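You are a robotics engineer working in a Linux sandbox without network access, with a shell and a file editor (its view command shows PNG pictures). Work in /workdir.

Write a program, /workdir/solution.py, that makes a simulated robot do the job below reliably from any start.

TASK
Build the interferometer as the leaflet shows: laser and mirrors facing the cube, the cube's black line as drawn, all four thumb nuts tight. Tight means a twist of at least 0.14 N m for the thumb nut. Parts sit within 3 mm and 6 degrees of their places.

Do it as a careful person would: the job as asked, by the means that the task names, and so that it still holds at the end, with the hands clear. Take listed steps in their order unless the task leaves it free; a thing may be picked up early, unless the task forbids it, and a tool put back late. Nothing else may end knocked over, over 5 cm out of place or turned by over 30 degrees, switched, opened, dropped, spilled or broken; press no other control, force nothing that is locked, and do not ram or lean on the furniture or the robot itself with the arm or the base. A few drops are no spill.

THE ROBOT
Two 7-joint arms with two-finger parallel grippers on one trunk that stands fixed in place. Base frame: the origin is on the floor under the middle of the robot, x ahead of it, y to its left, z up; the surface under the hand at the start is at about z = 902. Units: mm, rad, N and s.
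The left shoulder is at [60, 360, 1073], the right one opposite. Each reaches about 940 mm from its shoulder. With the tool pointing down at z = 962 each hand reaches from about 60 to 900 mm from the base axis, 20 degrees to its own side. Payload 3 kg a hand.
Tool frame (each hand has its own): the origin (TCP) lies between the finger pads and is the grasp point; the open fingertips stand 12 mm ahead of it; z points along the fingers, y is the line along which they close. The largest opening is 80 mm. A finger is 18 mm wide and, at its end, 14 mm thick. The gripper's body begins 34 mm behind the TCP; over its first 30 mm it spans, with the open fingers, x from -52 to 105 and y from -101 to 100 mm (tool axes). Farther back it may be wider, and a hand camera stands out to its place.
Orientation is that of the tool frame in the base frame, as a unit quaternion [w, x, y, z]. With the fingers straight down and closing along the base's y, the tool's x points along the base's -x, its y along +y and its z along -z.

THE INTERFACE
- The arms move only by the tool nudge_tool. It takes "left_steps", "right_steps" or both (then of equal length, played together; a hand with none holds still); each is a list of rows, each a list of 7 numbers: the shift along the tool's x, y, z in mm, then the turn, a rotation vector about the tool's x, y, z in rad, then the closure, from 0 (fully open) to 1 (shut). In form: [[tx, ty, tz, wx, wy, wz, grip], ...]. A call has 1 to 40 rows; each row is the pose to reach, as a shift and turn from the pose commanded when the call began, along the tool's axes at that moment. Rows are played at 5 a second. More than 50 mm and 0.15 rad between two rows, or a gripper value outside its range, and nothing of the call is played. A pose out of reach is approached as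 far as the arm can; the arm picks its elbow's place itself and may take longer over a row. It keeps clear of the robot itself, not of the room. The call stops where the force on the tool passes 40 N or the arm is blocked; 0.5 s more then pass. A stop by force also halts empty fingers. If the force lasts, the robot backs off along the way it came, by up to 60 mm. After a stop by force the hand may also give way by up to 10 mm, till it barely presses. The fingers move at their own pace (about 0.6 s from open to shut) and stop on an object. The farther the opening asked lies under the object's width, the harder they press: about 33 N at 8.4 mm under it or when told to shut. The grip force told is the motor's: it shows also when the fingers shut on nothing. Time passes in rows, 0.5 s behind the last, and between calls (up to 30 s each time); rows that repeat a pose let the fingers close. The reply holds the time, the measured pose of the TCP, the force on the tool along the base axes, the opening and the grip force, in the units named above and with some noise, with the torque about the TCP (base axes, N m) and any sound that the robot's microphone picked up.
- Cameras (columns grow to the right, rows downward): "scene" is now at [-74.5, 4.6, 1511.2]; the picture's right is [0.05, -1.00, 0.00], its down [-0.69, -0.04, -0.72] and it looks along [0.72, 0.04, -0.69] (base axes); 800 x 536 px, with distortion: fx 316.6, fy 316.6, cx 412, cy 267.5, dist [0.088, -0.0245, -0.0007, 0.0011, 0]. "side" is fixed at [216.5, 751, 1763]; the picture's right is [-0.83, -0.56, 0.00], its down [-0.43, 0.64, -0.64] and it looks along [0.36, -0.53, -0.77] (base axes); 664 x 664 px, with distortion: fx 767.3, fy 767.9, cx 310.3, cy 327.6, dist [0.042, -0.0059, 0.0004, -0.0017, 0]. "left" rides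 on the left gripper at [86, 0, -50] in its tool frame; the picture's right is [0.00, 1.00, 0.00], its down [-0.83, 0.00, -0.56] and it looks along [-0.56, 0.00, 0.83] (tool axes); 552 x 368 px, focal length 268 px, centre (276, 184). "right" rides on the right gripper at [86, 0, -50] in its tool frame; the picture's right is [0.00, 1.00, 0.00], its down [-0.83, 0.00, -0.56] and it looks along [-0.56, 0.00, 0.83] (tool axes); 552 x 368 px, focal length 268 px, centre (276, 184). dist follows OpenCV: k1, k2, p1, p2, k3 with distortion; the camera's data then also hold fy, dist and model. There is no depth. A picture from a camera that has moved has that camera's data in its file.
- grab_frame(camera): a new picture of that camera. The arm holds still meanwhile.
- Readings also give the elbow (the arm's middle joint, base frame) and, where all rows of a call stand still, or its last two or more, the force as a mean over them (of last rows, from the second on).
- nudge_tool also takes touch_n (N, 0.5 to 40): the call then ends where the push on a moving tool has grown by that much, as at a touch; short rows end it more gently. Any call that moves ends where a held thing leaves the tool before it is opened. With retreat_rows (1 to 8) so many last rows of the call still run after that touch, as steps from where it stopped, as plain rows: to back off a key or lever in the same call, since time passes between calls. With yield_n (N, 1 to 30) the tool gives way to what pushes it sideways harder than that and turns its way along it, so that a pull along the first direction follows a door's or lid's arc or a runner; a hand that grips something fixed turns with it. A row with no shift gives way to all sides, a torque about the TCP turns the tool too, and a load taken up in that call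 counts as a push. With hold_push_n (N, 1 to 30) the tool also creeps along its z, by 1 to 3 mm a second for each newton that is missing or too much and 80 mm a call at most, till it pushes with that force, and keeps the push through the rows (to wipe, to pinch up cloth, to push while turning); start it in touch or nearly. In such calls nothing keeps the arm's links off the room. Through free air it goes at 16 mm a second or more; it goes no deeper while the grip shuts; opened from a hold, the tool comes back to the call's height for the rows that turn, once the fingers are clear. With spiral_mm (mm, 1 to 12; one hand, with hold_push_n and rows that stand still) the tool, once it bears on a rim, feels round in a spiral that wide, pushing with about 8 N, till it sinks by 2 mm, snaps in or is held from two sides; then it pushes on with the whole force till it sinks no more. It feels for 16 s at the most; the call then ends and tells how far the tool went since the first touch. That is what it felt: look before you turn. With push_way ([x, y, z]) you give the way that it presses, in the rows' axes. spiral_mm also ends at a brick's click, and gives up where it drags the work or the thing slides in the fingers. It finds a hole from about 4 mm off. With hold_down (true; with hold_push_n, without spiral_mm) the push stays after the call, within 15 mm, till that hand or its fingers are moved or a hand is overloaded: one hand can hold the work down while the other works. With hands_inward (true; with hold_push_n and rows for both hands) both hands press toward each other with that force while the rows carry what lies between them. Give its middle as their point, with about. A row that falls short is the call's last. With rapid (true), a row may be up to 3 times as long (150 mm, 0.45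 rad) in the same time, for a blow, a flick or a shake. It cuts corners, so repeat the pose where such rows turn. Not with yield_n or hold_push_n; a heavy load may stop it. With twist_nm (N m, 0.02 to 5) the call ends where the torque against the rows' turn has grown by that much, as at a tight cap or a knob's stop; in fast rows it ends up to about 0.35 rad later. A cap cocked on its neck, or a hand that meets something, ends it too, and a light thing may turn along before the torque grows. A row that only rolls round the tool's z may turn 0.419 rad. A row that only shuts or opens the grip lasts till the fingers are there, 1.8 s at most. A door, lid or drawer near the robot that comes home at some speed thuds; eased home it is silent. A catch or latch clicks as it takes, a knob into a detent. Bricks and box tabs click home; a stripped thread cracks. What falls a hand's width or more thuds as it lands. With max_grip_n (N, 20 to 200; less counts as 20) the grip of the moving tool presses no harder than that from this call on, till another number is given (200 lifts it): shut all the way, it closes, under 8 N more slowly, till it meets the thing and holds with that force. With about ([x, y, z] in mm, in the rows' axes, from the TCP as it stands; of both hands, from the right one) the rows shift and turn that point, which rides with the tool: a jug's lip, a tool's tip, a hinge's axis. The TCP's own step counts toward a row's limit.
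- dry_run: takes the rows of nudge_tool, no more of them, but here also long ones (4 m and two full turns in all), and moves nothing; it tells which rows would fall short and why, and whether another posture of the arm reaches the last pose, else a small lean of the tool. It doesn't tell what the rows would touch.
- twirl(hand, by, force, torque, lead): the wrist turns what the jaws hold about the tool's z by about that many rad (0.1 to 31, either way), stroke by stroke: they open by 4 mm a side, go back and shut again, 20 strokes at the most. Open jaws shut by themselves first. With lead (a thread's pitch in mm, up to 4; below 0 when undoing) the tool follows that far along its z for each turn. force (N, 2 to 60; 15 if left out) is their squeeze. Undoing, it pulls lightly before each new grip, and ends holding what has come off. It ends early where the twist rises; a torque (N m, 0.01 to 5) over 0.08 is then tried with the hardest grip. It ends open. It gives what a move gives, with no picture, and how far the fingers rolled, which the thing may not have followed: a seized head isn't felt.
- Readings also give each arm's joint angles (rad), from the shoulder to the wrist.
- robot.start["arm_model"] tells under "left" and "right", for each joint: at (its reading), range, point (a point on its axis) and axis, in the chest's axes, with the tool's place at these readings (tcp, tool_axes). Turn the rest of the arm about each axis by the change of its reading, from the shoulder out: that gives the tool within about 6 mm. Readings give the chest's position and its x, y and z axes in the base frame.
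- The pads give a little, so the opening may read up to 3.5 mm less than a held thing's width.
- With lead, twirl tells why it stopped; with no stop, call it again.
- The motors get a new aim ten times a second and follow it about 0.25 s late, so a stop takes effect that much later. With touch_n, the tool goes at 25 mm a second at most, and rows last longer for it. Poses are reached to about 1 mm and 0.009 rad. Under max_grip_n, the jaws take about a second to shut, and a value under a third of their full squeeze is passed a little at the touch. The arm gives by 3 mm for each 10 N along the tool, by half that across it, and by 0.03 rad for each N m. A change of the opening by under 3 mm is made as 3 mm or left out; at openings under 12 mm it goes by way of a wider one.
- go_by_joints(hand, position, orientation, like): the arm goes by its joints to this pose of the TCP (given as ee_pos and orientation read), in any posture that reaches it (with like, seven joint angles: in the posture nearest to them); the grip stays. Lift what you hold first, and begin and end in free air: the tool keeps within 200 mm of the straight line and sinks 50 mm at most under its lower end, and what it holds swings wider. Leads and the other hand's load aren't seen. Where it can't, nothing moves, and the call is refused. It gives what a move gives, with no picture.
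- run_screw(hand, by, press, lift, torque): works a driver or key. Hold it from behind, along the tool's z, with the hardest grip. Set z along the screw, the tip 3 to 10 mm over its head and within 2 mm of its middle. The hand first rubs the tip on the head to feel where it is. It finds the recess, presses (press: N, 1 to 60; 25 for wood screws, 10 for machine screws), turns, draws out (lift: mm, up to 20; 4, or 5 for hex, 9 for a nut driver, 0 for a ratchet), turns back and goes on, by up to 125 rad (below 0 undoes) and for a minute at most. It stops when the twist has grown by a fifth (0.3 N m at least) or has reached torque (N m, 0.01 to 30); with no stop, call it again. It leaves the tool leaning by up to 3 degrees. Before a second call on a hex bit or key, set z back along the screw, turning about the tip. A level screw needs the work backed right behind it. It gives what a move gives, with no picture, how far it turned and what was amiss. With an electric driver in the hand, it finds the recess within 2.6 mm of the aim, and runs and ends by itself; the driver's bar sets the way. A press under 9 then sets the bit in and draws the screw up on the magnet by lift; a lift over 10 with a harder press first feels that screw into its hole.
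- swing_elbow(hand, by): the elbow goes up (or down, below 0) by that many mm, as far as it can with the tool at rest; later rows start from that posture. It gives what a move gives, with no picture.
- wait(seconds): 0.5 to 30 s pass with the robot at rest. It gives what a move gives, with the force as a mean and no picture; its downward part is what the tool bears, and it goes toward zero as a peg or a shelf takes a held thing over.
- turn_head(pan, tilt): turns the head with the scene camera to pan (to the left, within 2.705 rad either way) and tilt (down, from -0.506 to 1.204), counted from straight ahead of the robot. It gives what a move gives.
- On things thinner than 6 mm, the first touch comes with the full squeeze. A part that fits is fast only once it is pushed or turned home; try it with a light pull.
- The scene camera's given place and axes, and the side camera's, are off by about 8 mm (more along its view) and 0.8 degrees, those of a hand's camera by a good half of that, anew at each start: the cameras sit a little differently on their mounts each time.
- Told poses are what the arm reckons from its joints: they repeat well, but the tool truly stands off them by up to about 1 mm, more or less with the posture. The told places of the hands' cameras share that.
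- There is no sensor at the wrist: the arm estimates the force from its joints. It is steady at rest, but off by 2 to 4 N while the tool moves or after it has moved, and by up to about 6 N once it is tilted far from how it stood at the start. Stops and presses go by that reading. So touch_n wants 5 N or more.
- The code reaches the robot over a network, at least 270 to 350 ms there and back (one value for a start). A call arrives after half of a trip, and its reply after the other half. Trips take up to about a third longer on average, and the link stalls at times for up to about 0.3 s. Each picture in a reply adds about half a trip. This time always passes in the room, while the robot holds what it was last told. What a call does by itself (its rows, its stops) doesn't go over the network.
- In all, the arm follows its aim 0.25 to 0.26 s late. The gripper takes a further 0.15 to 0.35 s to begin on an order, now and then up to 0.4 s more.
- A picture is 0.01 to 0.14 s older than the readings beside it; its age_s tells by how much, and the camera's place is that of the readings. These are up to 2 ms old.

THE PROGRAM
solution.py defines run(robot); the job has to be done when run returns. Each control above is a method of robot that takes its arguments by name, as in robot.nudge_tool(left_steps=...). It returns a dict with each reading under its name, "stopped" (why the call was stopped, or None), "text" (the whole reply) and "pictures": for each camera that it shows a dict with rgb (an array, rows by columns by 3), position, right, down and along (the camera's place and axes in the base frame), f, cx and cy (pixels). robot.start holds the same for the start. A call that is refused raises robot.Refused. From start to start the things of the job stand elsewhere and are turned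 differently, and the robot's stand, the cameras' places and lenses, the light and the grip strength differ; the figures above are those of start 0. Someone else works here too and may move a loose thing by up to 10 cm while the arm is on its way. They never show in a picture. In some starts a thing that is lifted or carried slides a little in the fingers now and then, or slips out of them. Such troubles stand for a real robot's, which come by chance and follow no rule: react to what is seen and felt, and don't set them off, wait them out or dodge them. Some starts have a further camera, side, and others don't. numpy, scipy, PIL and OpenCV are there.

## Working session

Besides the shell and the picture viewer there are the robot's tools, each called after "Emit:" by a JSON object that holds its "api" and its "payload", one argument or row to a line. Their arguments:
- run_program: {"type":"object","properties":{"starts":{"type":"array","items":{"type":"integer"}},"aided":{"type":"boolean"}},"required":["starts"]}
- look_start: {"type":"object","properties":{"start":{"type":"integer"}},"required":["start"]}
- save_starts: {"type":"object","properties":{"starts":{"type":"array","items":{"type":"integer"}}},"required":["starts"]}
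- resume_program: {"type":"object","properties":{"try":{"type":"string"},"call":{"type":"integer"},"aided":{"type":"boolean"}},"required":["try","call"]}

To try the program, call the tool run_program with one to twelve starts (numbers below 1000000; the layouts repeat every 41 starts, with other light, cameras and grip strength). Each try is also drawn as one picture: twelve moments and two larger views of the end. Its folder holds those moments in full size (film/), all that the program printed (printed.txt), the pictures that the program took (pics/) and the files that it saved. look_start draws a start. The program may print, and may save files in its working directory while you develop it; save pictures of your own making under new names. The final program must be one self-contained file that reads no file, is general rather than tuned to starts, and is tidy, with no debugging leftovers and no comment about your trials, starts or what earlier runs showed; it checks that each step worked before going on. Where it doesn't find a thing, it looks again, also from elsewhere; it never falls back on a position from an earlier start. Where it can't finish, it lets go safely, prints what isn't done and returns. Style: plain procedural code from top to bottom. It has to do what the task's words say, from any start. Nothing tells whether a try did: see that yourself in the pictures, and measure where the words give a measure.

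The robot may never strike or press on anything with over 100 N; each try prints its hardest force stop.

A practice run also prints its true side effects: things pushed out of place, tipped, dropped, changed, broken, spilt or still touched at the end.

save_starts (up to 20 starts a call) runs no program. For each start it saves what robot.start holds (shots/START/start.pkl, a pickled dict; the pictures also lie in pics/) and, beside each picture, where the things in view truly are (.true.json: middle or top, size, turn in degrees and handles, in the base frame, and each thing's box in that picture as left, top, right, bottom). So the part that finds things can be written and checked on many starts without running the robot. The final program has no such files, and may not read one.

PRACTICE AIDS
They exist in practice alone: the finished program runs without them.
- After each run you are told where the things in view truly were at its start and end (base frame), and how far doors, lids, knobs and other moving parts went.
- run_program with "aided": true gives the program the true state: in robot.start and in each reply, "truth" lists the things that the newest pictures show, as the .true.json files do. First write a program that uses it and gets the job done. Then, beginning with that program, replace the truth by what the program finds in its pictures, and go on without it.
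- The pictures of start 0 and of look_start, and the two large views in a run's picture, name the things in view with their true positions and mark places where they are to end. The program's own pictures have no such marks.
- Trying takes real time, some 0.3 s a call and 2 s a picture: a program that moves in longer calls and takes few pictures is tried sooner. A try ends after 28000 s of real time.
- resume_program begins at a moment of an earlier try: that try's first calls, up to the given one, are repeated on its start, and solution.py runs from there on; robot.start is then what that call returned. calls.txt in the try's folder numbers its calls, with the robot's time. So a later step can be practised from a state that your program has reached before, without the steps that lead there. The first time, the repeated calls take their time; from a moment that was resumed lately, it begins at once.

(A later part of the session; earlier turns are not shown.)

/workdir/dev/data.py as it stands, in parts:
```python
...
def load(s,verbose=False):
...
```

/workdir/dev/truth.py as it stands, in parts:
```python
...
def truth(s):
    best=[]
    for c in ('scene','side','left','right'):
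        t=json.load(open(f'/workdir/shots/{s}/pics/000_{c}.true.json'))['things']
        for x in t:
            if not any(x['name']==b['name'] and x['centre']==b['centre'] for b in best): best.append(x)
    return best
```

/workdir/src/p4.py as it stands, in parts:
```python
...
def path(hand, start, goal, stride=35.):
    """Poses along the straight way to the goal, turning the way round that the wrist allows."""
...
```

```bash
cd /workdir; cat src/p5.py src/p7.py
```

```text
# Keeping clear of things

MAP_CORNER, MAP_SIZE = np.array([-520, -700]), (1150, 1450)
MARGINS = (1.5, 3, 5, 8, 14)


def skin(boxes, spacing):
    """Points on the faces of boxes."""
    points = []
    for box in np.reshape(boxes, (-1, 3, 2)):
        block = grid(*[np.linspace(low, high, int((high - low) / spacing) + 2) for low, high in box]).reshape(-1, 3)
        points.append(block[(block[:, :, None] == box).any((1, 2))])
    return np.vstack(points)


HAND_BODY = np.vstack(
    [skin([(-23, 23, -103, 103, -60, -33), (-54, -23, -18, 18, -86, -45), (73, 114, -17, 17, -86, -46)], 8),
     skin([(-32, 32, -103, 103, -106, -68), (32, 73, -17, 17, -106, -68)], 14)]
    + [circle(2, (0, 0), 99, level, 30)[0] for level in range(-270, -119, 30)])
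FINGER = skin([(-9.5, 9.5, 0, 15, -9, 12), (-11, 11, 3, 21, -21, -13), (-12, 12, 7, 28, -33, -25)], 5)


def hand_points(width):
    finger = FINGER + [0, width / 2, 0]
    return np.vstack([finger, finger * [1, -1, 1], HAND_BODY])


def within(area, x, y):
    return (x > area[0]) & (x < area[1]) & (y > area[2]) & (y < area[3])


def ground_level(x, y):
    """The height of table, mats and plate in the plate's frame."""
    on_mat = within(MAT_AREAS[0], x, y) | within(MAT_AREAS[1], x, y)
    return np.where(within(PLATE_AREA, x, y), 0., np.where(on_mat, MAT_LEVEL, TABLE_LEVEL))


def solids(*without):
    """Everything that stands on the bench as (model, pose) pairs."""
    found = [(thing['model'], thing['pose']) for thing in world['things']
             if thing['pose'] is not None and not any(thing is other for other in without)]
    return found + ([(RACK, world['rack'])] if world['rack'] is not None else [])


def surroundings(*without):
    """Everything that can hide a part from a camera."""
    return solids(*without) + [(LEAFLET, world['leaflet'] @ LEAFLET_LEAN), (PLATE_BODY, world['plate'])]


def height_maps(*without):
    """For each margin, how high the hand has to stay above each place of the bench."""
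    x, y = np.ogrid[:MAP_SIZE[0], :MAP_SIZE[1]]
    x, y = x + MAP_CORNER[0], y + MAP_CORNER[1]
    ground = ground_level(x, y).astype(np.float32)
    height = np.full(MAP_SIZE, -50, np.float32)
    for area, level in FURNITURE:
        height[within(area, x, y)] = level
    to_leaflet = inv(world['leaflet']) @ world['plate']
    behind, beside = [row[0] * x + row[1] * y + row[3] for row in to_leaflet[:2]]
    slope = np.minimum((behind + 1) * LEAFLET_LEAN[2, 2] / LEAFLET_LEAN[0, 2], 262) + TABLE_LEVEL
    height = np.where(within(LEAFLET_AREA, behind, beside), slope, height).astype(np.float32)
    for model, pose in solids(*without) + [(PLATE, world['plate'])]:
        for piece in model['pieces']:
            points = carry(inv(world['plate']) @ pose, piece)
            cells = np.round(points[:, :2] - MAP_CORNER).astype(np.int32)
            low, high = np.clip([cells.min(0), cells.max(0) + 1], 0, MAP_SIZE)
            patch = height[low[0]:high[0], low[1]:high[1]]
            if patch.size:
                outline = cv2.convexHull(np.ascontiguousarray((cells - low)[:, ::-1], np.int32))
                covered = cv2.fillConvexPoly(np.zeros(patch.shape, np.uint8), outline, 1) > 0
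                patch[covered] = np.maximum(patch[covered], points[:, 2].max())
    maps = []
    for margin in MARGINS:
        disc = cv2.getStructuringElement(cv2.MORPH_ELLIPSE, (2 * int(margin) + 1,) * 2)
        maps.append(np.maximum(cv2.dilate(height, disc) + margin * .7, cv2.dilate(ground, disc) + 2))
    return maps


def clearance(maps, poses, points):
    """For each pose, the widest margin that points riding with it keep from everything (0 if they touch)."""
    poses = (inv(world['plate']) @ np.reshape(poses, (-1, 4, 4))).astype(np.float32)
    result = np.zeros(len(poses))
    for first in range(0, len(poses), 200):
        some = poses[first:first + 200]
        moved = some[:, :3, :3] @ points.T.astype(np.float32) + some[:, :3, 3:]
        row, column = [np.clip(moved[:, k] - MAP_CORNER[k] + .5, 0, MAP_SIZE[k] - 1).astype(np.int32) for k in (0, 1)]
        cell = row * MAP_SIZE[1] + column
        for margin, height in zip(MARGINS, maps):
            result[first:first + 200][(moved[:, 2] > height.ravel()[cell]).all(1)] = margin
    return result


def travel(hand, goal, load=None):
    """Go to the goal over everything on the bench. A load is a held thing."""
    start, points = tool(hand), hand_points(opening(hand))
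    if load:
        points = np.vstack([points, carry(load['held'], load['model']['edges'][:, :3])])
    maps = height_maps(load)
    best = (0, None)
    options = itertools.product((None, 0, 30, 70, 130), *[(0, 50, 120, 220, -70)] * 2)
    for lift, *pulls in sorted(options, key=lambda o: -1 if o[0] is None else 2 * o[0] + abs(o[1]) + abs(o[2])):
        stops = [start, goal]
        if lift is not None:
            for end, pull in zip((start, goal), pulls):
                way = azimuth(hand, end[:3, 3])
                rise = max(start[2, 3], goal[2, 3]) + lift - end[2, 3]
                stops.insert(-1, upright(-pull * np.cos(way), -pull * np.sin(way), rise) @ end)
        elif any(pulls):
            continue
        poses = np.vstack([path(hand, a, b, 12.) for a, b in zip(stops, stops[1:])])
        if posture(hand, poses)[1].min() < min(0, *posture(hand, np.array([start, goal]))[1]) - 3:
            continue
        from_ends = np.minimum(*[norm((poses - end)[:, :3] @ [[100, 0], [0, 100], [0, 0], [1, 1]], axis=1).max(1) for end in (start, goal)])
        worst = (clearance(maps, poses, points) + np.maximum(MARGINS[-1] - from_ends / 3, 0)).min()
        if worst > best[0]:
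            best = (worst, stops)
        if worst >= MARGINS[-1]:
            break
    if best[1] is None:
        raise RuntimeError(f'no free way for the {hand} hand')
    for previous, stop in zip(best[1], best[1][1:]):
        if not np.allclose(previous, stop, atol=.01):
            move(hand, stop, 25. if load else 40.)


def viewpoint(hand, target, distance, yaw, pitch, maps):
    """The free tool pose most like the wished one that has the target in the middle of the camera's picture.

    The yaw counts from the arm's own direction, the pitch from fingers straight down. Returns cost and pose.
    """
    changes = grid(np.arange(-12, 12) * np.pi / 12, np.arange(-.6, .85, .1) - pitch, [1, .85, 1.2]).reshape(-1, 3)
    heading = azimuth(hand, target) + yaw
    poses = np.array([frame(turn([0, 0, heading + a]) @ turn([0, -pitch - b, 0]) @ DOWN) for a, b, _ in changes])
    aims = carry(world['mount'][hand], np.outer(changes[:, 2] * distance, [0, -.1, 1]))
    poses[:, :3, 3] = target - (poses[:, :3, :3] @ aims[:, :, None])[:, :, 0]
    cost = .5 * abs(changes[:, 0]) + abs(changes[:, 1]) + 2 * abs(changes[:, 2] - 1)
    order = [k for k in np.argsort(cost) if posture(hand, poses[k])[1] > 5 and leaves_room(hand, poses[k])]
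    for k in order:
        eye = (poses[k] @ world['mount'][hand])[:3, 3]
        to_leaflet = inv(world['leaflet'] @ LEAFLET_LEAN)
        hidden = blocked(LEAFLET, carry(to_leaflet, target[None]), carry(to_leaflet, eye))[0]
        if not hidden and clearance(maps, poses[k], hand_points(80))[0] >= MARGINS[-1]:
            return cost[k], poses[k]
    return np.inf, None


def leaves_room(hand, poses):
    """Whether tool poses stay on their side of the other, parked hand."""
    other = parking(other_hand(hand))[:3, 3]
    return side_of(hand) * (poses[..., 1, 3] - other[1]) > 170


def take_turn(hand):
    """Park the other hand, so that this one has the bench to itself."""
    other = other_hand(hand)
    if norm(tool(other)[:3, 3] - parking(other)[:3, 3]) > 20:
        travel(other, parking(other))


def look(hand, target, distance, yaw=0., pitch=-.2):
    """Take a picture of a place with the empty hand. Returns a list with the view, empty if there is none to be had."""
    pose = viewpoint(hand, target, distance, yaw, pitch, height_maps())[1]
    if pose is None:
        return []
    take_turn(hand)
    if world['closure'][hand] > 0:
        set_jaws(hand, 80)
    travel(hand, pose)
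    return [snapshot(hand)]


# Finding the plate and the parts

def fit_plate(hand, views):
    """Fit the plate's place and the hand camera's seat together. Returns the share of plate edges that match."""
    result = fit([(PLATE, world['plate'], world['plate'], spread(20, 15, .004, .05))], views, (16, 12, 8, 5, 3, 2, 2),
                 wobble=ARM_WOBBLE / 2, mount=spread(7, 7, .008, .008))
    world['plate'] = result['poses'][0]
    world['mount'][hand] = world['mount'][hand] @ result['mount']
    for view in views:
        view['camera'] = view['tool'] @ world['mount'][hand]
    return result['support'][0]


def fit_leaflet(views):
    """Find the leaflet's place. Returns the share of its edges that match."""
    shifts = grid(np.arange(-24, 49, 3.), np.arange(-72, 73, 3.), [0]).reshape(-1, 3)
    poses = [world['plate'] @ BEHIND_PLATE @ upright(0, 0, 0, yaw) for yaw in np.arange(-.12, .121, .015)]
    scores = np.array([edge_scores(LEAFLET, pose @ LEAFLET_LEAN, shifts, views) for pose in poses])
    i, j = np.unravel_index(scores.argmax(), scores.shape)
    pose = upright(*shifts[j]) @ poses[i]
    result = fit([(LEAFLET, pose @ LEAFLET_LEAN, pose, spread(4, .5, .001, .02))], views, (4, 3, 2))
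    world['leaflet'] = result['poses'][0] @ inv(LEAFLET_LEAN)
    return result['support'][0]


def log_colour(rgb):
    logs = np.log(rgb.astype(np.float32) + 4)
    return np.stack([np.log(rgb.mean(-1) + 4), logs[..., 0] - logs[..., 1], logs[..., 1] - logs[..., 2]], -1).astype(np.float32)


def table_brightness(view):
    """How bright the black table is in a picture, judged from whatever ground it shows."""
    if 'table' not in view:
        local = grid(np.arange(*WORK_AREA[:2], 9.), np.arange(*WORK_AREA[2:], 9.), [0]).reshape(-1, 3)
        local[:, 2] = ground_level(local[:, 0], local[:, 1])
        local = local[unhidden(view, carry(world['plate'], local))]
        pixel = project(view, carry(inv(view['camera']) @ world['plate'], local))
        grey = log_colour(sample(view['rgb'], pixel[None]))[0, :, 0] if len(local) else np.log([60.])
        view['table'] = np.median(grey - 1.2 * (local[:, 2] > TABLE_LEVEL)) if len(local) else grey[0]
    return view['table']


def has_colour(name, colours):
    """How well log colours (brightness counted from the table's) fit a named colour, from 0 to 1."""
    low, high = np.array(COLOURS[name]).T
    return np.clip(.5 + np.minimum(colours - low, high - colours) / [.3, .06, .08], 0, 1).min(-1)


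def colour_share(model, pose, views, others=()):
    """The share of the model's body that has its colour in the views."""
    points = grid(*[np.linspace(a + 1.5, b - 1.5, 7) for a, b in zip(model['corners'].min(0), model['corners'].max(0))])
    points = carry(pose, points.reshape(-1, 3)[inside(model, points.reshape(-1, 3), -1.)])
    shares = [[0.]]
    for view in views:
        pixel = project(view, carry(inv(view['camera']), points[unhidden(view, points, others)]))
        if len(pixel):
            colours = log_colour(sample(view['rgb'], pixel[None]))[0] - [table_brightness(view), 0, 0]
            shares.append(has_colour(model['colour'], colours))
    return np.concatenate(shares).mean()


def find_blobs(views, others=()):
    """Places where the ground looks covered by something unknown, the clearest first: (strength, place, colours)."""
    step = 3.
    local = grid(np.arange(*WORK_AREA[:2], step), np.arange(*WORK_AREA[2:], step), [0])[:, :, 0]
    local[..., 2] = level = ground_level(local[..., 0], local[..., 1])
    points = carry(world['plate'], local)
    patch = np.ones((3, 3), np.uint8)
    plain = cv2.dilate(level, patch, iterations=2) == cv2.erode(level, patch, iterations=2)
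    plain &= ~within(np.add(LEAFLET_AREA, [-9, 25, -6, 6]), *np.moveaxis(carry(inv(world['leaflet']), points), 2, 0)[:2])
    heat, weights, looks = np.zeros(level.shape), np.zeros(level.shape), []
    for view in views:
        shown = unhidden(view, points.reshape(-1, 3), others).reshape(level.shape)
        shown = cv2.erode(shown.astype(np.uint8), patch, iterations=2) > 0
        top = sample(cv2.GaussianBlur(view['rgb'], (0, 0), 1), project(view, carry(inv(view['camera']), points)))
        colours = log_colour(np.where(level[..., None] == MAT_LEVEL, top, cv2.medianBlur(top, 5)))
        unlike = np.zeros(level.shape)
        for ground in (TABLE_LEVEL, MAT_LEVEL, 0):
            region = shown & plain & (level == ground)
            if region.sum() < 100:
                continue
            usual = np.median(colours[region], 0)
            for tolerance in (.45, .25):
                trust = (region * np.exp(-(((colours - usual) / [tolerance, .06, .08]) ** 2).sum(2))).astype(np.float32)
                smooth = cv2.blur(np.dstack([colours * trust[..., None], trust]), (35, 35))
                usual = (smooth[..., :3] + .01 * usual) / (smooth[..., 3:] + .01)
            unlike[region] = norm((colours - usual) / [.3 if ground == MAT_LEVEL else .45, .12, .16], axis=2)[region]
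        sight = view['camera'][:3, 3] - points
        weight = shown * plain * np.exp(-(norm(sight, axis=2) / 400) ** 2) * (sight[..., 2] > .4 * norm(sight, axis=2))
        heat += weight * np.minimum(unlike, 1.5) ** 2
        weights += weight
        looks.append((weight, colours - [table_brightness(view), 0, 0]))
    heat = cv2.GaussianBlur(heat, (0, 0), 2) / (cv2.GaussianBlur(weights, (0, 0), 2) + .1)
    blobs = []
    for i, j in np.argwhere((heat == cv2.dilate(heat, np.ones((11, 11)))) & (heat > .3) & (weights > 0)):
        shares = {name: sum(weight[i, j] * has_colour(name, colours[i, j]) for weight, colours in looks) / weights[i, j]
                  for name in COLOURS}
        blobs.append((heat[i, j], points[i, j], shares))
    return sorted(blobs, key=lambda blob: -blob[0])


def edge_maps(view):
    """For eight directions, how clearly the picture has an edge across that direction near each pixel."""
    if 'edge maps' not in view:
        smooth = cv2.GaussianBlur(view['image'], (0, 0), .8)
        dx, dy = cv2.Sobel(smooth, -1, 1, 0) / 8, cv2.Sobel(smooth, -1, 0, 1) / 8
        slopes = np.array([norm(dx * np.cos(a) + dy * np.sin(a), axis=2) for a in np.arange(8) * np.pi / 8], np.float32)
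        clear = np.maximum(slopes - 1.5 * np.roll(slopes, 4, 0), 0)
        layers = [cv2.GaussianBlur(cv2.dilate(layer / (layer + 3), np.ones((3, 3))), (0, 0), 1) for layer in clear]
        view['edge maps'] = np.array([layer - .5 * cv2.blur(layer, (21, 21)) for layer in layers], np.float16)
    return view['edge maps']


def edge_scores(model, pose, shifts, views, others=()):
    """How well the model's edges meet edges in the views at each of the shifts from a pose."""
    total, count = np.zeros(len(shifts)), 20
    for view in views:
        rows = visible_edges(model, pose, view, others)
        rows = rows[::len(rows) // 80 + 1]
        to_camera = inv(view['camera'])
        normal = edge_pixels(rows, to_camera @ pose, view)[1]
        layer = np.round(np.arctan2(normal[:, 1], normal[:, 0]) * 8 / np.pi).astype(int) % 8
        pixel = project(view, carry(to_camera @ pose, rows[:, :3]) + (shifts @ to_camera[:3, :3].T)[:, None])
        column, row = [np.clip(pixel[..., k] + .5, 0, view['rgb'].shape[1 - k] - 1).astype(int) for k in (0, 1)]
        total += edge_maps(view)[layer, row, column].sum(1, dtype=float)
        count += len(rows)
    return total / count


def rests(model):
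    """The rotations in which a part can lie on flat ground, upright first."""
    if 'rests' not in model:
        hull = ConvexHull(model['corners'])
        cells = grid(*[np.linspace(a, b, 25) for a, b in zip(hull.min_bound, hull.max_bound)]).reshape(-1, 3)
        centre = cells[inside(model, cells)].mean(0)
        downs = [-UP]
        for *normal, offset in hull.equations:
            foot = centre - np.multiply(normal, np.dot(normal, centre) + offset)
            alike = [turn([0, 0, k * 2 * np.pi / model['turns']]) @ normal for k in range(model['turns'])]
            if (hull.equations[:, :3] @ foot + hull.equations[:, 3]).max() < 1e-6 and np.inner(alike, downs).max() < .98:
                downs.append(np.array(normal))
        model['rests'] = [turn(swing(down, -UP)) for down in downs]
    return model['rests']


def resting(model, rotation, place):
    """The pose of a turned model that stands on the ground with its middle over a place."""
    pose = frame(rotation, place - rotation @ model['middle'])
    local = carry(inv(world['plate']) @ pose, model['corners'])
    ground = ground_level(*carry(inv(world['plate']), place)[:2])
    return raised(pose, ground - local[:, 2].min())


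def loose_body(model, pose, shift=4., rise=1., tilt=.04):
    middle = carry(pose, model['middle'])
    pivot = upright(middle[0], middle[1], carry(pose, model['corners'])[:, 2].min())
    return model, pose, pivot, spread(shift, rise, tilt, .15)


def nearest_views(views, place, count=4):
    shown = [view for view in views if unhidden(view, place + grid([-15, 15], [-15, 15], [15]).reshape(-1, 3)).sum() > 2]
    return sorted(shown, key=lambda view: norm(view['camera'][:3, 3] - place))[:count]


def search(model, place, views, rotations, others=()):
    """The best pose of a model that rests near a place in one of the rotations. Returns its score and the pose."""
    span = 9 + .8 * model['radius']
    shifts = grid(*[np.arange(-span, span + 1, 3.)] * 2, [0]).reshape(-1, 3)
    shifts = shifts[norm(shifts, axis=1) < span]
    tries = []
    for rotation in rotations:
        period = 2 * np.pi / (model.get('turns', 1) if abs(rotation[2, 2]) > .99 else 1)
        for yaw in np.arange(0, period, min(4.5 / model['radius'], .27)):
            pose = resting(model, turn([0, 0, yaw]) @ rotation, place)
            scores = edge_scores(model, pose, shifts, views, others)
            tries.append((scores.max(), resting(model, pose[:3, :3], place + shifts[scores.argmax()])))
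    best = (0., None)
    for _, pose in sorted(tries, key=lambda item: -item[0])[:3 + len(rotations)]:
        result = fit([loose_body(model, pose)], views, (4, 3, 2), others)
        score = result['support'][0]
        if 'colour' in model:
            score *= min(.4 + colour_share(model, result['poses'][0], views, others), 1)
        if score > best[0]:
            best = (score, result['poses'][0])
    return best
```

```bash
cd /workdir; cat dev/build.sh dev/data.py dev/t8.py; cat src/tail_collect.py src/tail_exp.py; cat dev/t6.py; ls /tmp/*.pkl; cat dev/truth.py
```

```text
#!/bin/bash
cd /workdir/src; cat p[0-9]*.py > /workdir/dev/core.py; cat /workdir/dev/core.py "$@" > /workdir/solution.py
import sys; sys.path.insert(0,'/workdir/dev')
from core import *
import pickle, glob
from mont import mont
from truth import truth
np.set_printoptions(precision=2,suppress=True,linewidth=170)
def load(s,verbose=False):
    d=pickle.load(open(sorted(glob.glob(f'/workdir/runs/00[89]_start{s}/data.pkl'))[-1],'rb'))
    world.update(plate=d['guess'],mount=d['mount'],things=[],rack=None)
    V=[]
    for v in d['views']:
        V.append(make_view(dict(rgb=cv2.imdecode(v['png'],1),f=268.,cx=276,cy=184),v['tool']@world['mount'][v['hand']],[(finger_model(80),v['tool'])],hand=v['hand'],tool=v['tool'],tag=v['tag']))
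    for h in HANDS:
        m0=world['mount'][h]; cal=[v for v in V if v['hand']==h and v['tag']=='cal']
        if h=='left': world['plate']=guess_plate(cal,world['plate'],48)[1]
        sup=fit_plate(h,cal)
        if verbose: print(s,h,'support %.2f'%sup,frame_to_twist(world['plate'])*[1,1,1,1e3,1e3,1e3],frame_to_twist(inv(m0)@world['mount'][h])*[1,1,1,1e3,1e3,1e3])
    for v in V:
        v['camera']=v['tool']@world['mount'][v['hand']]
    return V,d
STARTS=[1,2,5,7,9,13,14,20,28]

def cached(s):
    import os
    f=f'/tmp/cache{s}.pkl'
    if not os.path.exists(f):
        V,d=load(s); pickle.dump((V,d['scene'],world['plate'],world['mount']),open(f,'wb'))
    V,sc,pl,m=pickle.load(open(f,'rb')); world.update(plate=pl,mount=m,things=[],rack=None)
    for v in V: v['screens']=v['screens'][:1]
    world['leaflet']=pl@BEHIND_PLATE
    return V,sc
def true_things(s):
    out=[]
    for t in truth(s):
        X=upright(*t['centre'][:2],t['centre'][2]-MODELS[t['name']]['middle'][2],np.radians(t['yaw']))
        if t['name']=='laser head': X=X@upright(-4,0,0)
        out.append((t['name'],X,t['tilt']))
    return out
def overlay(v,items,z=1,gam=.6):
    im=cv2.resize((255*(v['rgb'][...,::-1]/255.)**gam).astype(np.uint8),None,fx=z,fy=z,interpolation=cv2.INTER_CUBIC)
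    for m,X in items:
        rows=visible_edges(m,X,v)
        for q in (project(v,carry(inv(v['camera'])@X,rows[:,:3]))+.5)*z-.5: im[int(round(q[1])),int(round(q[0]))]=(0,255,0)
    return im
from data import *
import time
R={}
for s in map(int,sys.argv[1:]):
    V,sc=cached(s); t0=time.time(); sup=fit_leaflet(V); B=find_blobs(V,surroundings()); T=true_things(s); t1=time.time()
    print(s,'leaflet',round(sup,2),frame_to_twist(inv(world['plate'])@world['leaflet'])[[0,1,5]],len(B),'blobs',round(t1-t0))
    res=[]
    for h,p,sh in B:
        W=nearest_views(V,p)
        for n,m in MODELS.items():
            if n[-4:]=='cell': continue
            c=m['colour']; neutral=max(sh[k] for k in('red','blue','orange','brass','green'))<.5
            if not (sh[c]>.15 or (neutral and n in('viewing screen','splitter cube','laser riser'))): continue
            t2=time.time(); sco,X=search(m,p,W,rests(m)[:1],surroundings())
            if X is None: continue
            e=min((norm((X-Y)[:3,3]),abs(np.degrees(wrap(yaw_of(X)-yaw_of(Y),2*np.pi/m['turns'])))) for k,Y,_ in T if k==n)
            res.append((n,sco,e,h,time.time()-t2,X,p,colour_share(m,X,W,surroundings())))
    pickle.dump(res,open(f'/tmp/res{s}.pkl','wb'))
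    for n in MODELS:
        if n[-4:]=='cell': continue
        r=[x for x in res if x[0]==n]; good=[x for x in r if x[2][0]<4 and (x[2][1]<5 or n=='thumb nut')]; bad=[x for x in r if not any(x is g for g in good)]
        print('  ',n.split()[-1],sorted({round(float(x[1]),2) for x in good})[::-1],'bad',[(round(float(x[1]),2),round(x[2][0])) for x in sorted(bad,key=lambda x:-x[1])[:2]],end=';')
    print(' time',round(time.time()-t1))
def run(robot):
    import pickle
    start = robot.start
    world.update(robot=robot, reading=dict(start), closure={h: 0. for h in HANDS}, arms={}, mount={}, things=[], rack=None)
    for hand in HANDS:
        arm = start['arm_model'][hand]
        low, high = arm['range'][6]
        world['arms'][hand] = (np.add(start['chest position'], arm['point'][0]), -np.sign(tool(hand)[:3, 2] @ arm['axis'][6]) * (low + high) / 2, (high - low) / 2)
        world['mount'][hand] = inv(tool(hand)) @ told_camera(start['pictures'][hand])
    picture = start['pictures']['scene']
    score, world['plate'] = guess_plate([make_view(picture, told_camera(picture))], upright(620, 0, 912), 260)
    out = dict(guess=world['plate'], mount=dict(world['mount']), views=[], truth=start.get('truth'))
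    def keep(v, tag):
        out['views'].append(dict(tag=tag, hand=v['hand'], tool=v['tool'], png=cv2.imencode('.png', v['rgb'])[1], q=world['reading'][v['hand'] + '_joint angles'], est=posture(v['hand'], v['tool'])))
    for hand in HANDS: move(hand, parking(hand))
    out['scene'] = robot.grab_frame(camera='scene')['pictures']['scene']
    for hand in HANDS:
        s = side_of(hand)
        for (x, y), dist, yaw, pitch in (((10, 25), 330, 0, -.4), ((10, 25), 280, -1.1, -.2), ((20, 25), 290, .8, -.1), ((0, 0), 210, -.4, .15), ((-10, 40), 200, -1.7, -.4)):
            t = carry(world['plate'], [x, y, 0])
            for v in look(hand, t, dist, s * yaw, pitch): keep(v, 'cal')
        for x, y in ((-210, 130), (-210, 400), (-30, 430), (-10, 260), (170, 290), (170, 450)):
            t = carry(world['plate'], [x, 25 + s * y, 0])
            for v in look(hand, t, 290, -.5 * azimuth(hand, t), -.3): keep(v, 'survey')
    pickle.dump(out, open('data.pkl', 'wb'))
def setup(robot):
    start = robot.start
    world.update(robot=robot, reading=dict(start), closure={h: 0. for h in HANDS}, arms={}, mount={}, things=[], rack=None)
    for hand in HANDS:
        arm = start['arm_model'][hand]
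        low, high = arm['range'][6]
        world['arms'][hand] = (np.add(start['chest position'], arm['point'][0]), -np.sign(tool(hand)[:3, 2] @ arm['axis'][6]) * (low + high) / 2, (high - low) / 2)
        world['mount'][hand] = inv(tool(hand)) @ told_camera(start['pictures'][hand])
    picture = start['pictures']['scene']
    score, world['plate'] = guess_plate([make_view(picture, told_camera(picture))], upright(620, 0, 912), 260)
def run(robot):
    import pickle
    from scipy.optimize import least_squares
    np.set_printoptions(precision=2, suppress=True, linewidth=170)
    setup(robot); st = robot.start
    def fk(hand,q):
        a=st['arm_model'][hand]; T=np.eye(4); pts=[]
        for k in range(7):
            p=np.array(a['point'][k]); pts.append(carry(T,p)+[0,0,1073])
            R=turn(np.array(a['axis'][k])*(q[k]-a['at'][k])); T=T@frame(R,p-R@p)
        return np.array(pts), raised(T@frame(Rotation.from_matrix(np.array(a['tool_axes']).T).as_matrix(),a['tcp']),1073)
    def sw(hand,q):
        P,_=fk(hand,q); o=unit(P[5]-P[0]); side=unit(np.cross(UP,o))*side_of(hand); up=unit(UP-o*o[2])
        return np.arctan2(-(P[3]-P[0])@side,(P[3]-P[0])@up)
    log=[]
    def show(tag):
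        q=np.array(world['reading'][h+'_joint angles']); log.append((tag,q,tool(h))); print(tag,tool(h)[:3,3].round(),'in',round(np.degrees(sw(h,q))),q)
    h='right'
    move('left',parking('left'))
    A=tool_pose([560,-150,1100],.3); move(h,A); show('A')
    for by in (-30,-30,60):
        r=command('swing_elbow',hand=h,by=by); show(f'swing {by}')
    print(r['text'][:300])
    q0=np.array(world['reading'][h+'_joint angles'])
    q=least_squares(lambda q:np.r_[frame_to_twist(inv(A)@fk(h,q)[1])*[1,1,1,300,300,300],100*(sw(h,q)-.75)],q0).x; print('like',q)
    x,y,z,w=Rotation.from_matrix(A[:3,:3]).as_quat()
    r=command('go_by_joints',hand=h,position=A[:3,3].tolist(),orientation=[w,x,y,z],like=q.tolist()); show('joints'); print(r['text'][:300])
    command('wait',seconds=3); show('wait')
    for k in range(2):
      for p,yaw,tilt in (([560,-150,1080],.3,(0,0,0)),([700,-150,1050],.3,(0,0,0)),([700,-150,1050],1.8,(0,0,0)),([700,50,1050],-.5,(0,0,0)),([450,50,1050],.3,(0,0,0)),([450,-150,1000],.3,(0,-.4,0)),([560,-150,1100],.3,(0,0,0))):
        move(h,tool_pose(p,yaw,tilt)); show('mv')
    r=robot.dry_run(right_steps=[[-100,0,0,0,0,0,0]]); print(r['text'], r.keys())
    for by in (-30,30,30):
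        r=command('swing_elbow',hand=h,by=by); show(f'swing {by}')
    pics=[]
    for pan,tilt in ((-1.0,.3),(1.0,.3),(-.9,.9),(.9,.9)):
        robot.turn_head(pan=pan,tilt=tilt); pics.append(robot.grab_frame(camera='scene')['pictures']['scene'])
    pickle.dump((log,pics),open('log.pkl','wb'))
import sys; sys.path.insert(0,'dev')
from core import *
import pickle
from mont import mont
np.set_printoptions(precision=2,suppress=True,linewidth=170)
st=pickle.load(open('shots/0/start.pkl','rb'))
log,pics=pickle.load(open('runs/010_start0/log.pkl','rb'))
mont([p['rgb'][...,::-1] for p in pics],2,'v/a.png')
h='right'; world['arms']={h:(np.array([60,-360,1073.]),.785,2.86)}
a=st['arm_model'][h]
def fk(q):
    T=np.eye(4); pts=[]; ax=[]
    for k in range(7):
        p=np.array(a['point'][k]); pts.append(carry(T,p)+[0,0,1073]); ax.append(T[:3,:3]@a['axis'][k])
        R=turn(np.array(a['axis'][k])*(q[k]-a['at'][k])); T=T@frame(R,p-R@p)
    return np.array(pts),np.array(ax),raised(T@frame(Rotation.from_matrix(np.array(a['tool_axes']).T).as_matrix(),a['tcp']),1073)
def sw(q):
    P=fk(q)[0]; o=unit(P[5]-P[0]); side=unit(np.cross(UP,o))*side_of(h); up=unit(UP-o*o[2])
    return np.degrees(np.arctan2(-(P[3]-P[0])@side,(P[3]-P[0])@up))
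def sim(q,poses):
    q=q.copy()
    for T in poses:
        for _ in range(3):
            P,A,X=fk(q); J=np.vstack([np.cross(A,X[:3,3]-P).T/1000,A.T]); e=np.r_[(T[:3,3]-X[:3,3])/1000,Rotation.from_matrix(T[:3,:3]@X[:3,:3].T).as_rotvec()]
            q+=np.linalg.pinv(J)@e
    return q
for (t0,q0,T0),(t1,q1,T1) in zip(log,log[1:]):
    if t1=='mv':
        q=sim(q0,path(h,fk(q0)[2],fk(q1)[2],5.)); print(round(sw(q0)),'->',round(sw(q1)),'pinv',round(sw(q)),q1-q)
/tmp/cache1.pkl
/tmp/cache13.pkl
/tmp/cache14.pkl
/tmp/cache2.pkl
/tmp/cache20.pkl
/tmp/cache28.pkl
/tmp/cache5.pkl
/tmp/cache7.pkl
/tmp/cache9.pkl
/tmp/res1.pkl
/tmp/res13.pkl
/tmp/res14.pkl
/tmp/res2.pkl
/tmp/res20.pkl
/tmp/res28.pkl
/tmp/res5.pkl
/tmp/res7.pkl
/tmp/res9.pkl
import json, numpy as np
def truth(s):
    best=[]
    for c in ('scene','side','left','right'):
        t=json.load(open(f'/workdir/shots/{s}/pics/000_{c}.true.json'))['things']
        for x in t:
            if not any(x['name']==b['name'] and x['centre']==b['centre'] for b in best): best.append(x)
    return best
```

View /workdir/start0/pics/000_scene.png

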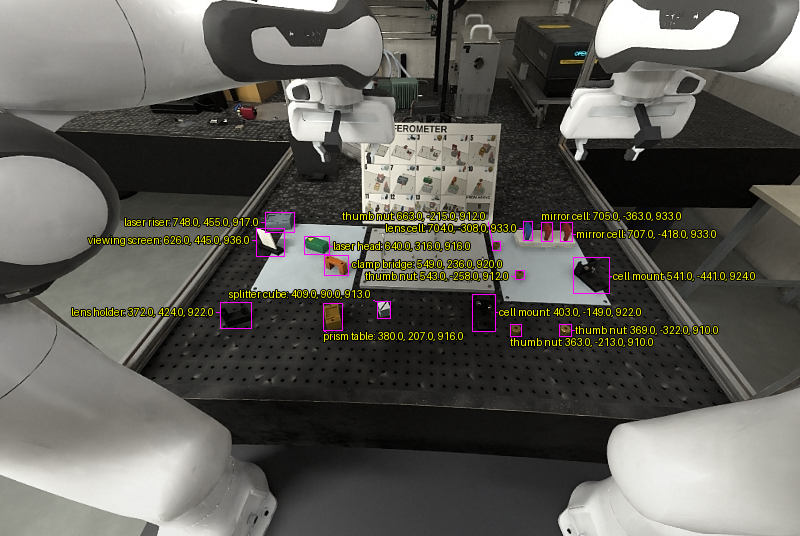

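View /workdir/start0/pics/000_left.png

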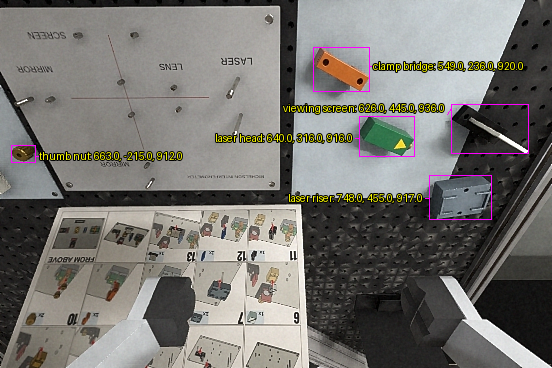

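```bash
cd /workdir; python -c "
import pickle,numpy as np
np.set_printoptions(precision=2,suppress=True,linewidth=170)
st=pickle.load(open('shots/0/start.pkl','rb'))
print(st.keys())
for k,v in st['arm_model']['right'].items(): print(k,np.array(v).tolist())
"; cat runs/010_start0/printed.txt | head -8; cat dev/mont.py; python -c "
import sys; sys.path.insert(0,'/workdir/dev')
from truth import truth
print(truth(0)[0])"
```

```text
dict_keys(['stopped', 'text', 'time', 'left_ee_pos', 'left_orientation', 'left_ft_force', 'left_wrist_torque', 'left_width', 'left_grasp_force', 'left_joint angles', 'left_elbow', 'right_ee_pos', 'right_orientation', 'right_ft_force', 'right_wrist_torque', 'right_width', 'right_grasp_force', 'right_joint angles', 'right_elbow', 'chest position', 'chest axes', 'head pan, tilt', 'pictures', 'arm_model'])
at [0.02915, -0.16109, -0.01815, 1.83888, -0.00279, 1.46328, 0.01134]
range [[-2.86234, 2.86234], [-1.72788, 1.72788], [-2.86234, 2.86234], [0.10472, 3.03687], [-2.86234, 2.86234], [-0.57596, 3.12414], [-3.64774, 2.07694]]
point [[60.0, -360.0, 0.0], [60.0, -360.0, 0.0], [9.3, -361.5, 311.9], [90.8, -360.6, 325.1], [481.4, -356.4, 366.2], [481.4, -356.4, 366.2], [569.4, -355.3, 259.2]]
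axis [[0.0, 0.0, 1.0], [-0.0292, 0.9996, 0.0], [-0.1603, -0.0047, 0.9871], [-0.0112, 0.9999, 0.0029], [0.9942, 0.0114, -0.1068], [-0.0115, 0.9999, 0.0002], [0.0005, 0.0002, -1.0]]
slides [False, False, False, False, False, False, False]
tcp [569.5, -355.3, 159.2]
tool_axes [[-1.0, -0.0001, -0.0005], [-0.0001, 1.0, 0.0002], [0.0005, 0.0002, -1.0]]
A [ 560. -150. 1100.] in 0 [ 0.21 -0.04  0.18  2.03  0.01  1.15  0.09]
swing -30 [ 560. -150. 1100.] in 30 [-1.18 -0.46  1.41  2.02  0.48  1.24 -0.26]
swing -30 [ 560. -150. 1100.] in 44 [-1.26 -0.68  1.39  2.    0.69  1.35 -0.4 ]
swing 60 [ 560. -150. 1100.] in 17 [-1.07 -0.27  1.38  2.03  0.28  1.17 -0.11]
time: 11.3
left_ee_pos: [437.9, 446.9, 1222.1]
left_orientation: [0.001, -0.113, 0.994, 0.002]
left_ft_force: [0.0, 0.7, 0.7]
import pickle, numpy as np, cv2, sys
def mont(ims, cols, out):
    while len(ims)%cols: ims.append(np.zeros_like(ims[0]))
    cv2.imwrite(out, np.vstack([np.hstack(ims[i:i+cols]) for i in range(0,len(ims),cols)]))
def crop(p, half=100, z=2.4, gam=1., c=(276,184)):
    im=cv2.getRectSubPix(np.ascontiguousarray(p['rgb'][...,::-1]),(2*half,2*half),(float(c[0]),float(c[1])))
    im=(255*(im/255.)**gam).astype(np.uint8)
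    return cv2.resize(im[::-1,::-1],None,fx=z,fy=z,interpolation=cv2.INTER_CUBIC)
{'name': 'cell mount', 'centre': [403.0, -149.0, 922.0], 'size': [75.0, 48.0, 45.0], 'yaw': -177.0, 'tilt': 0, 'foot_top_z': [900.0, 945.0], 'box': [472, 294, 495, 331]}
```

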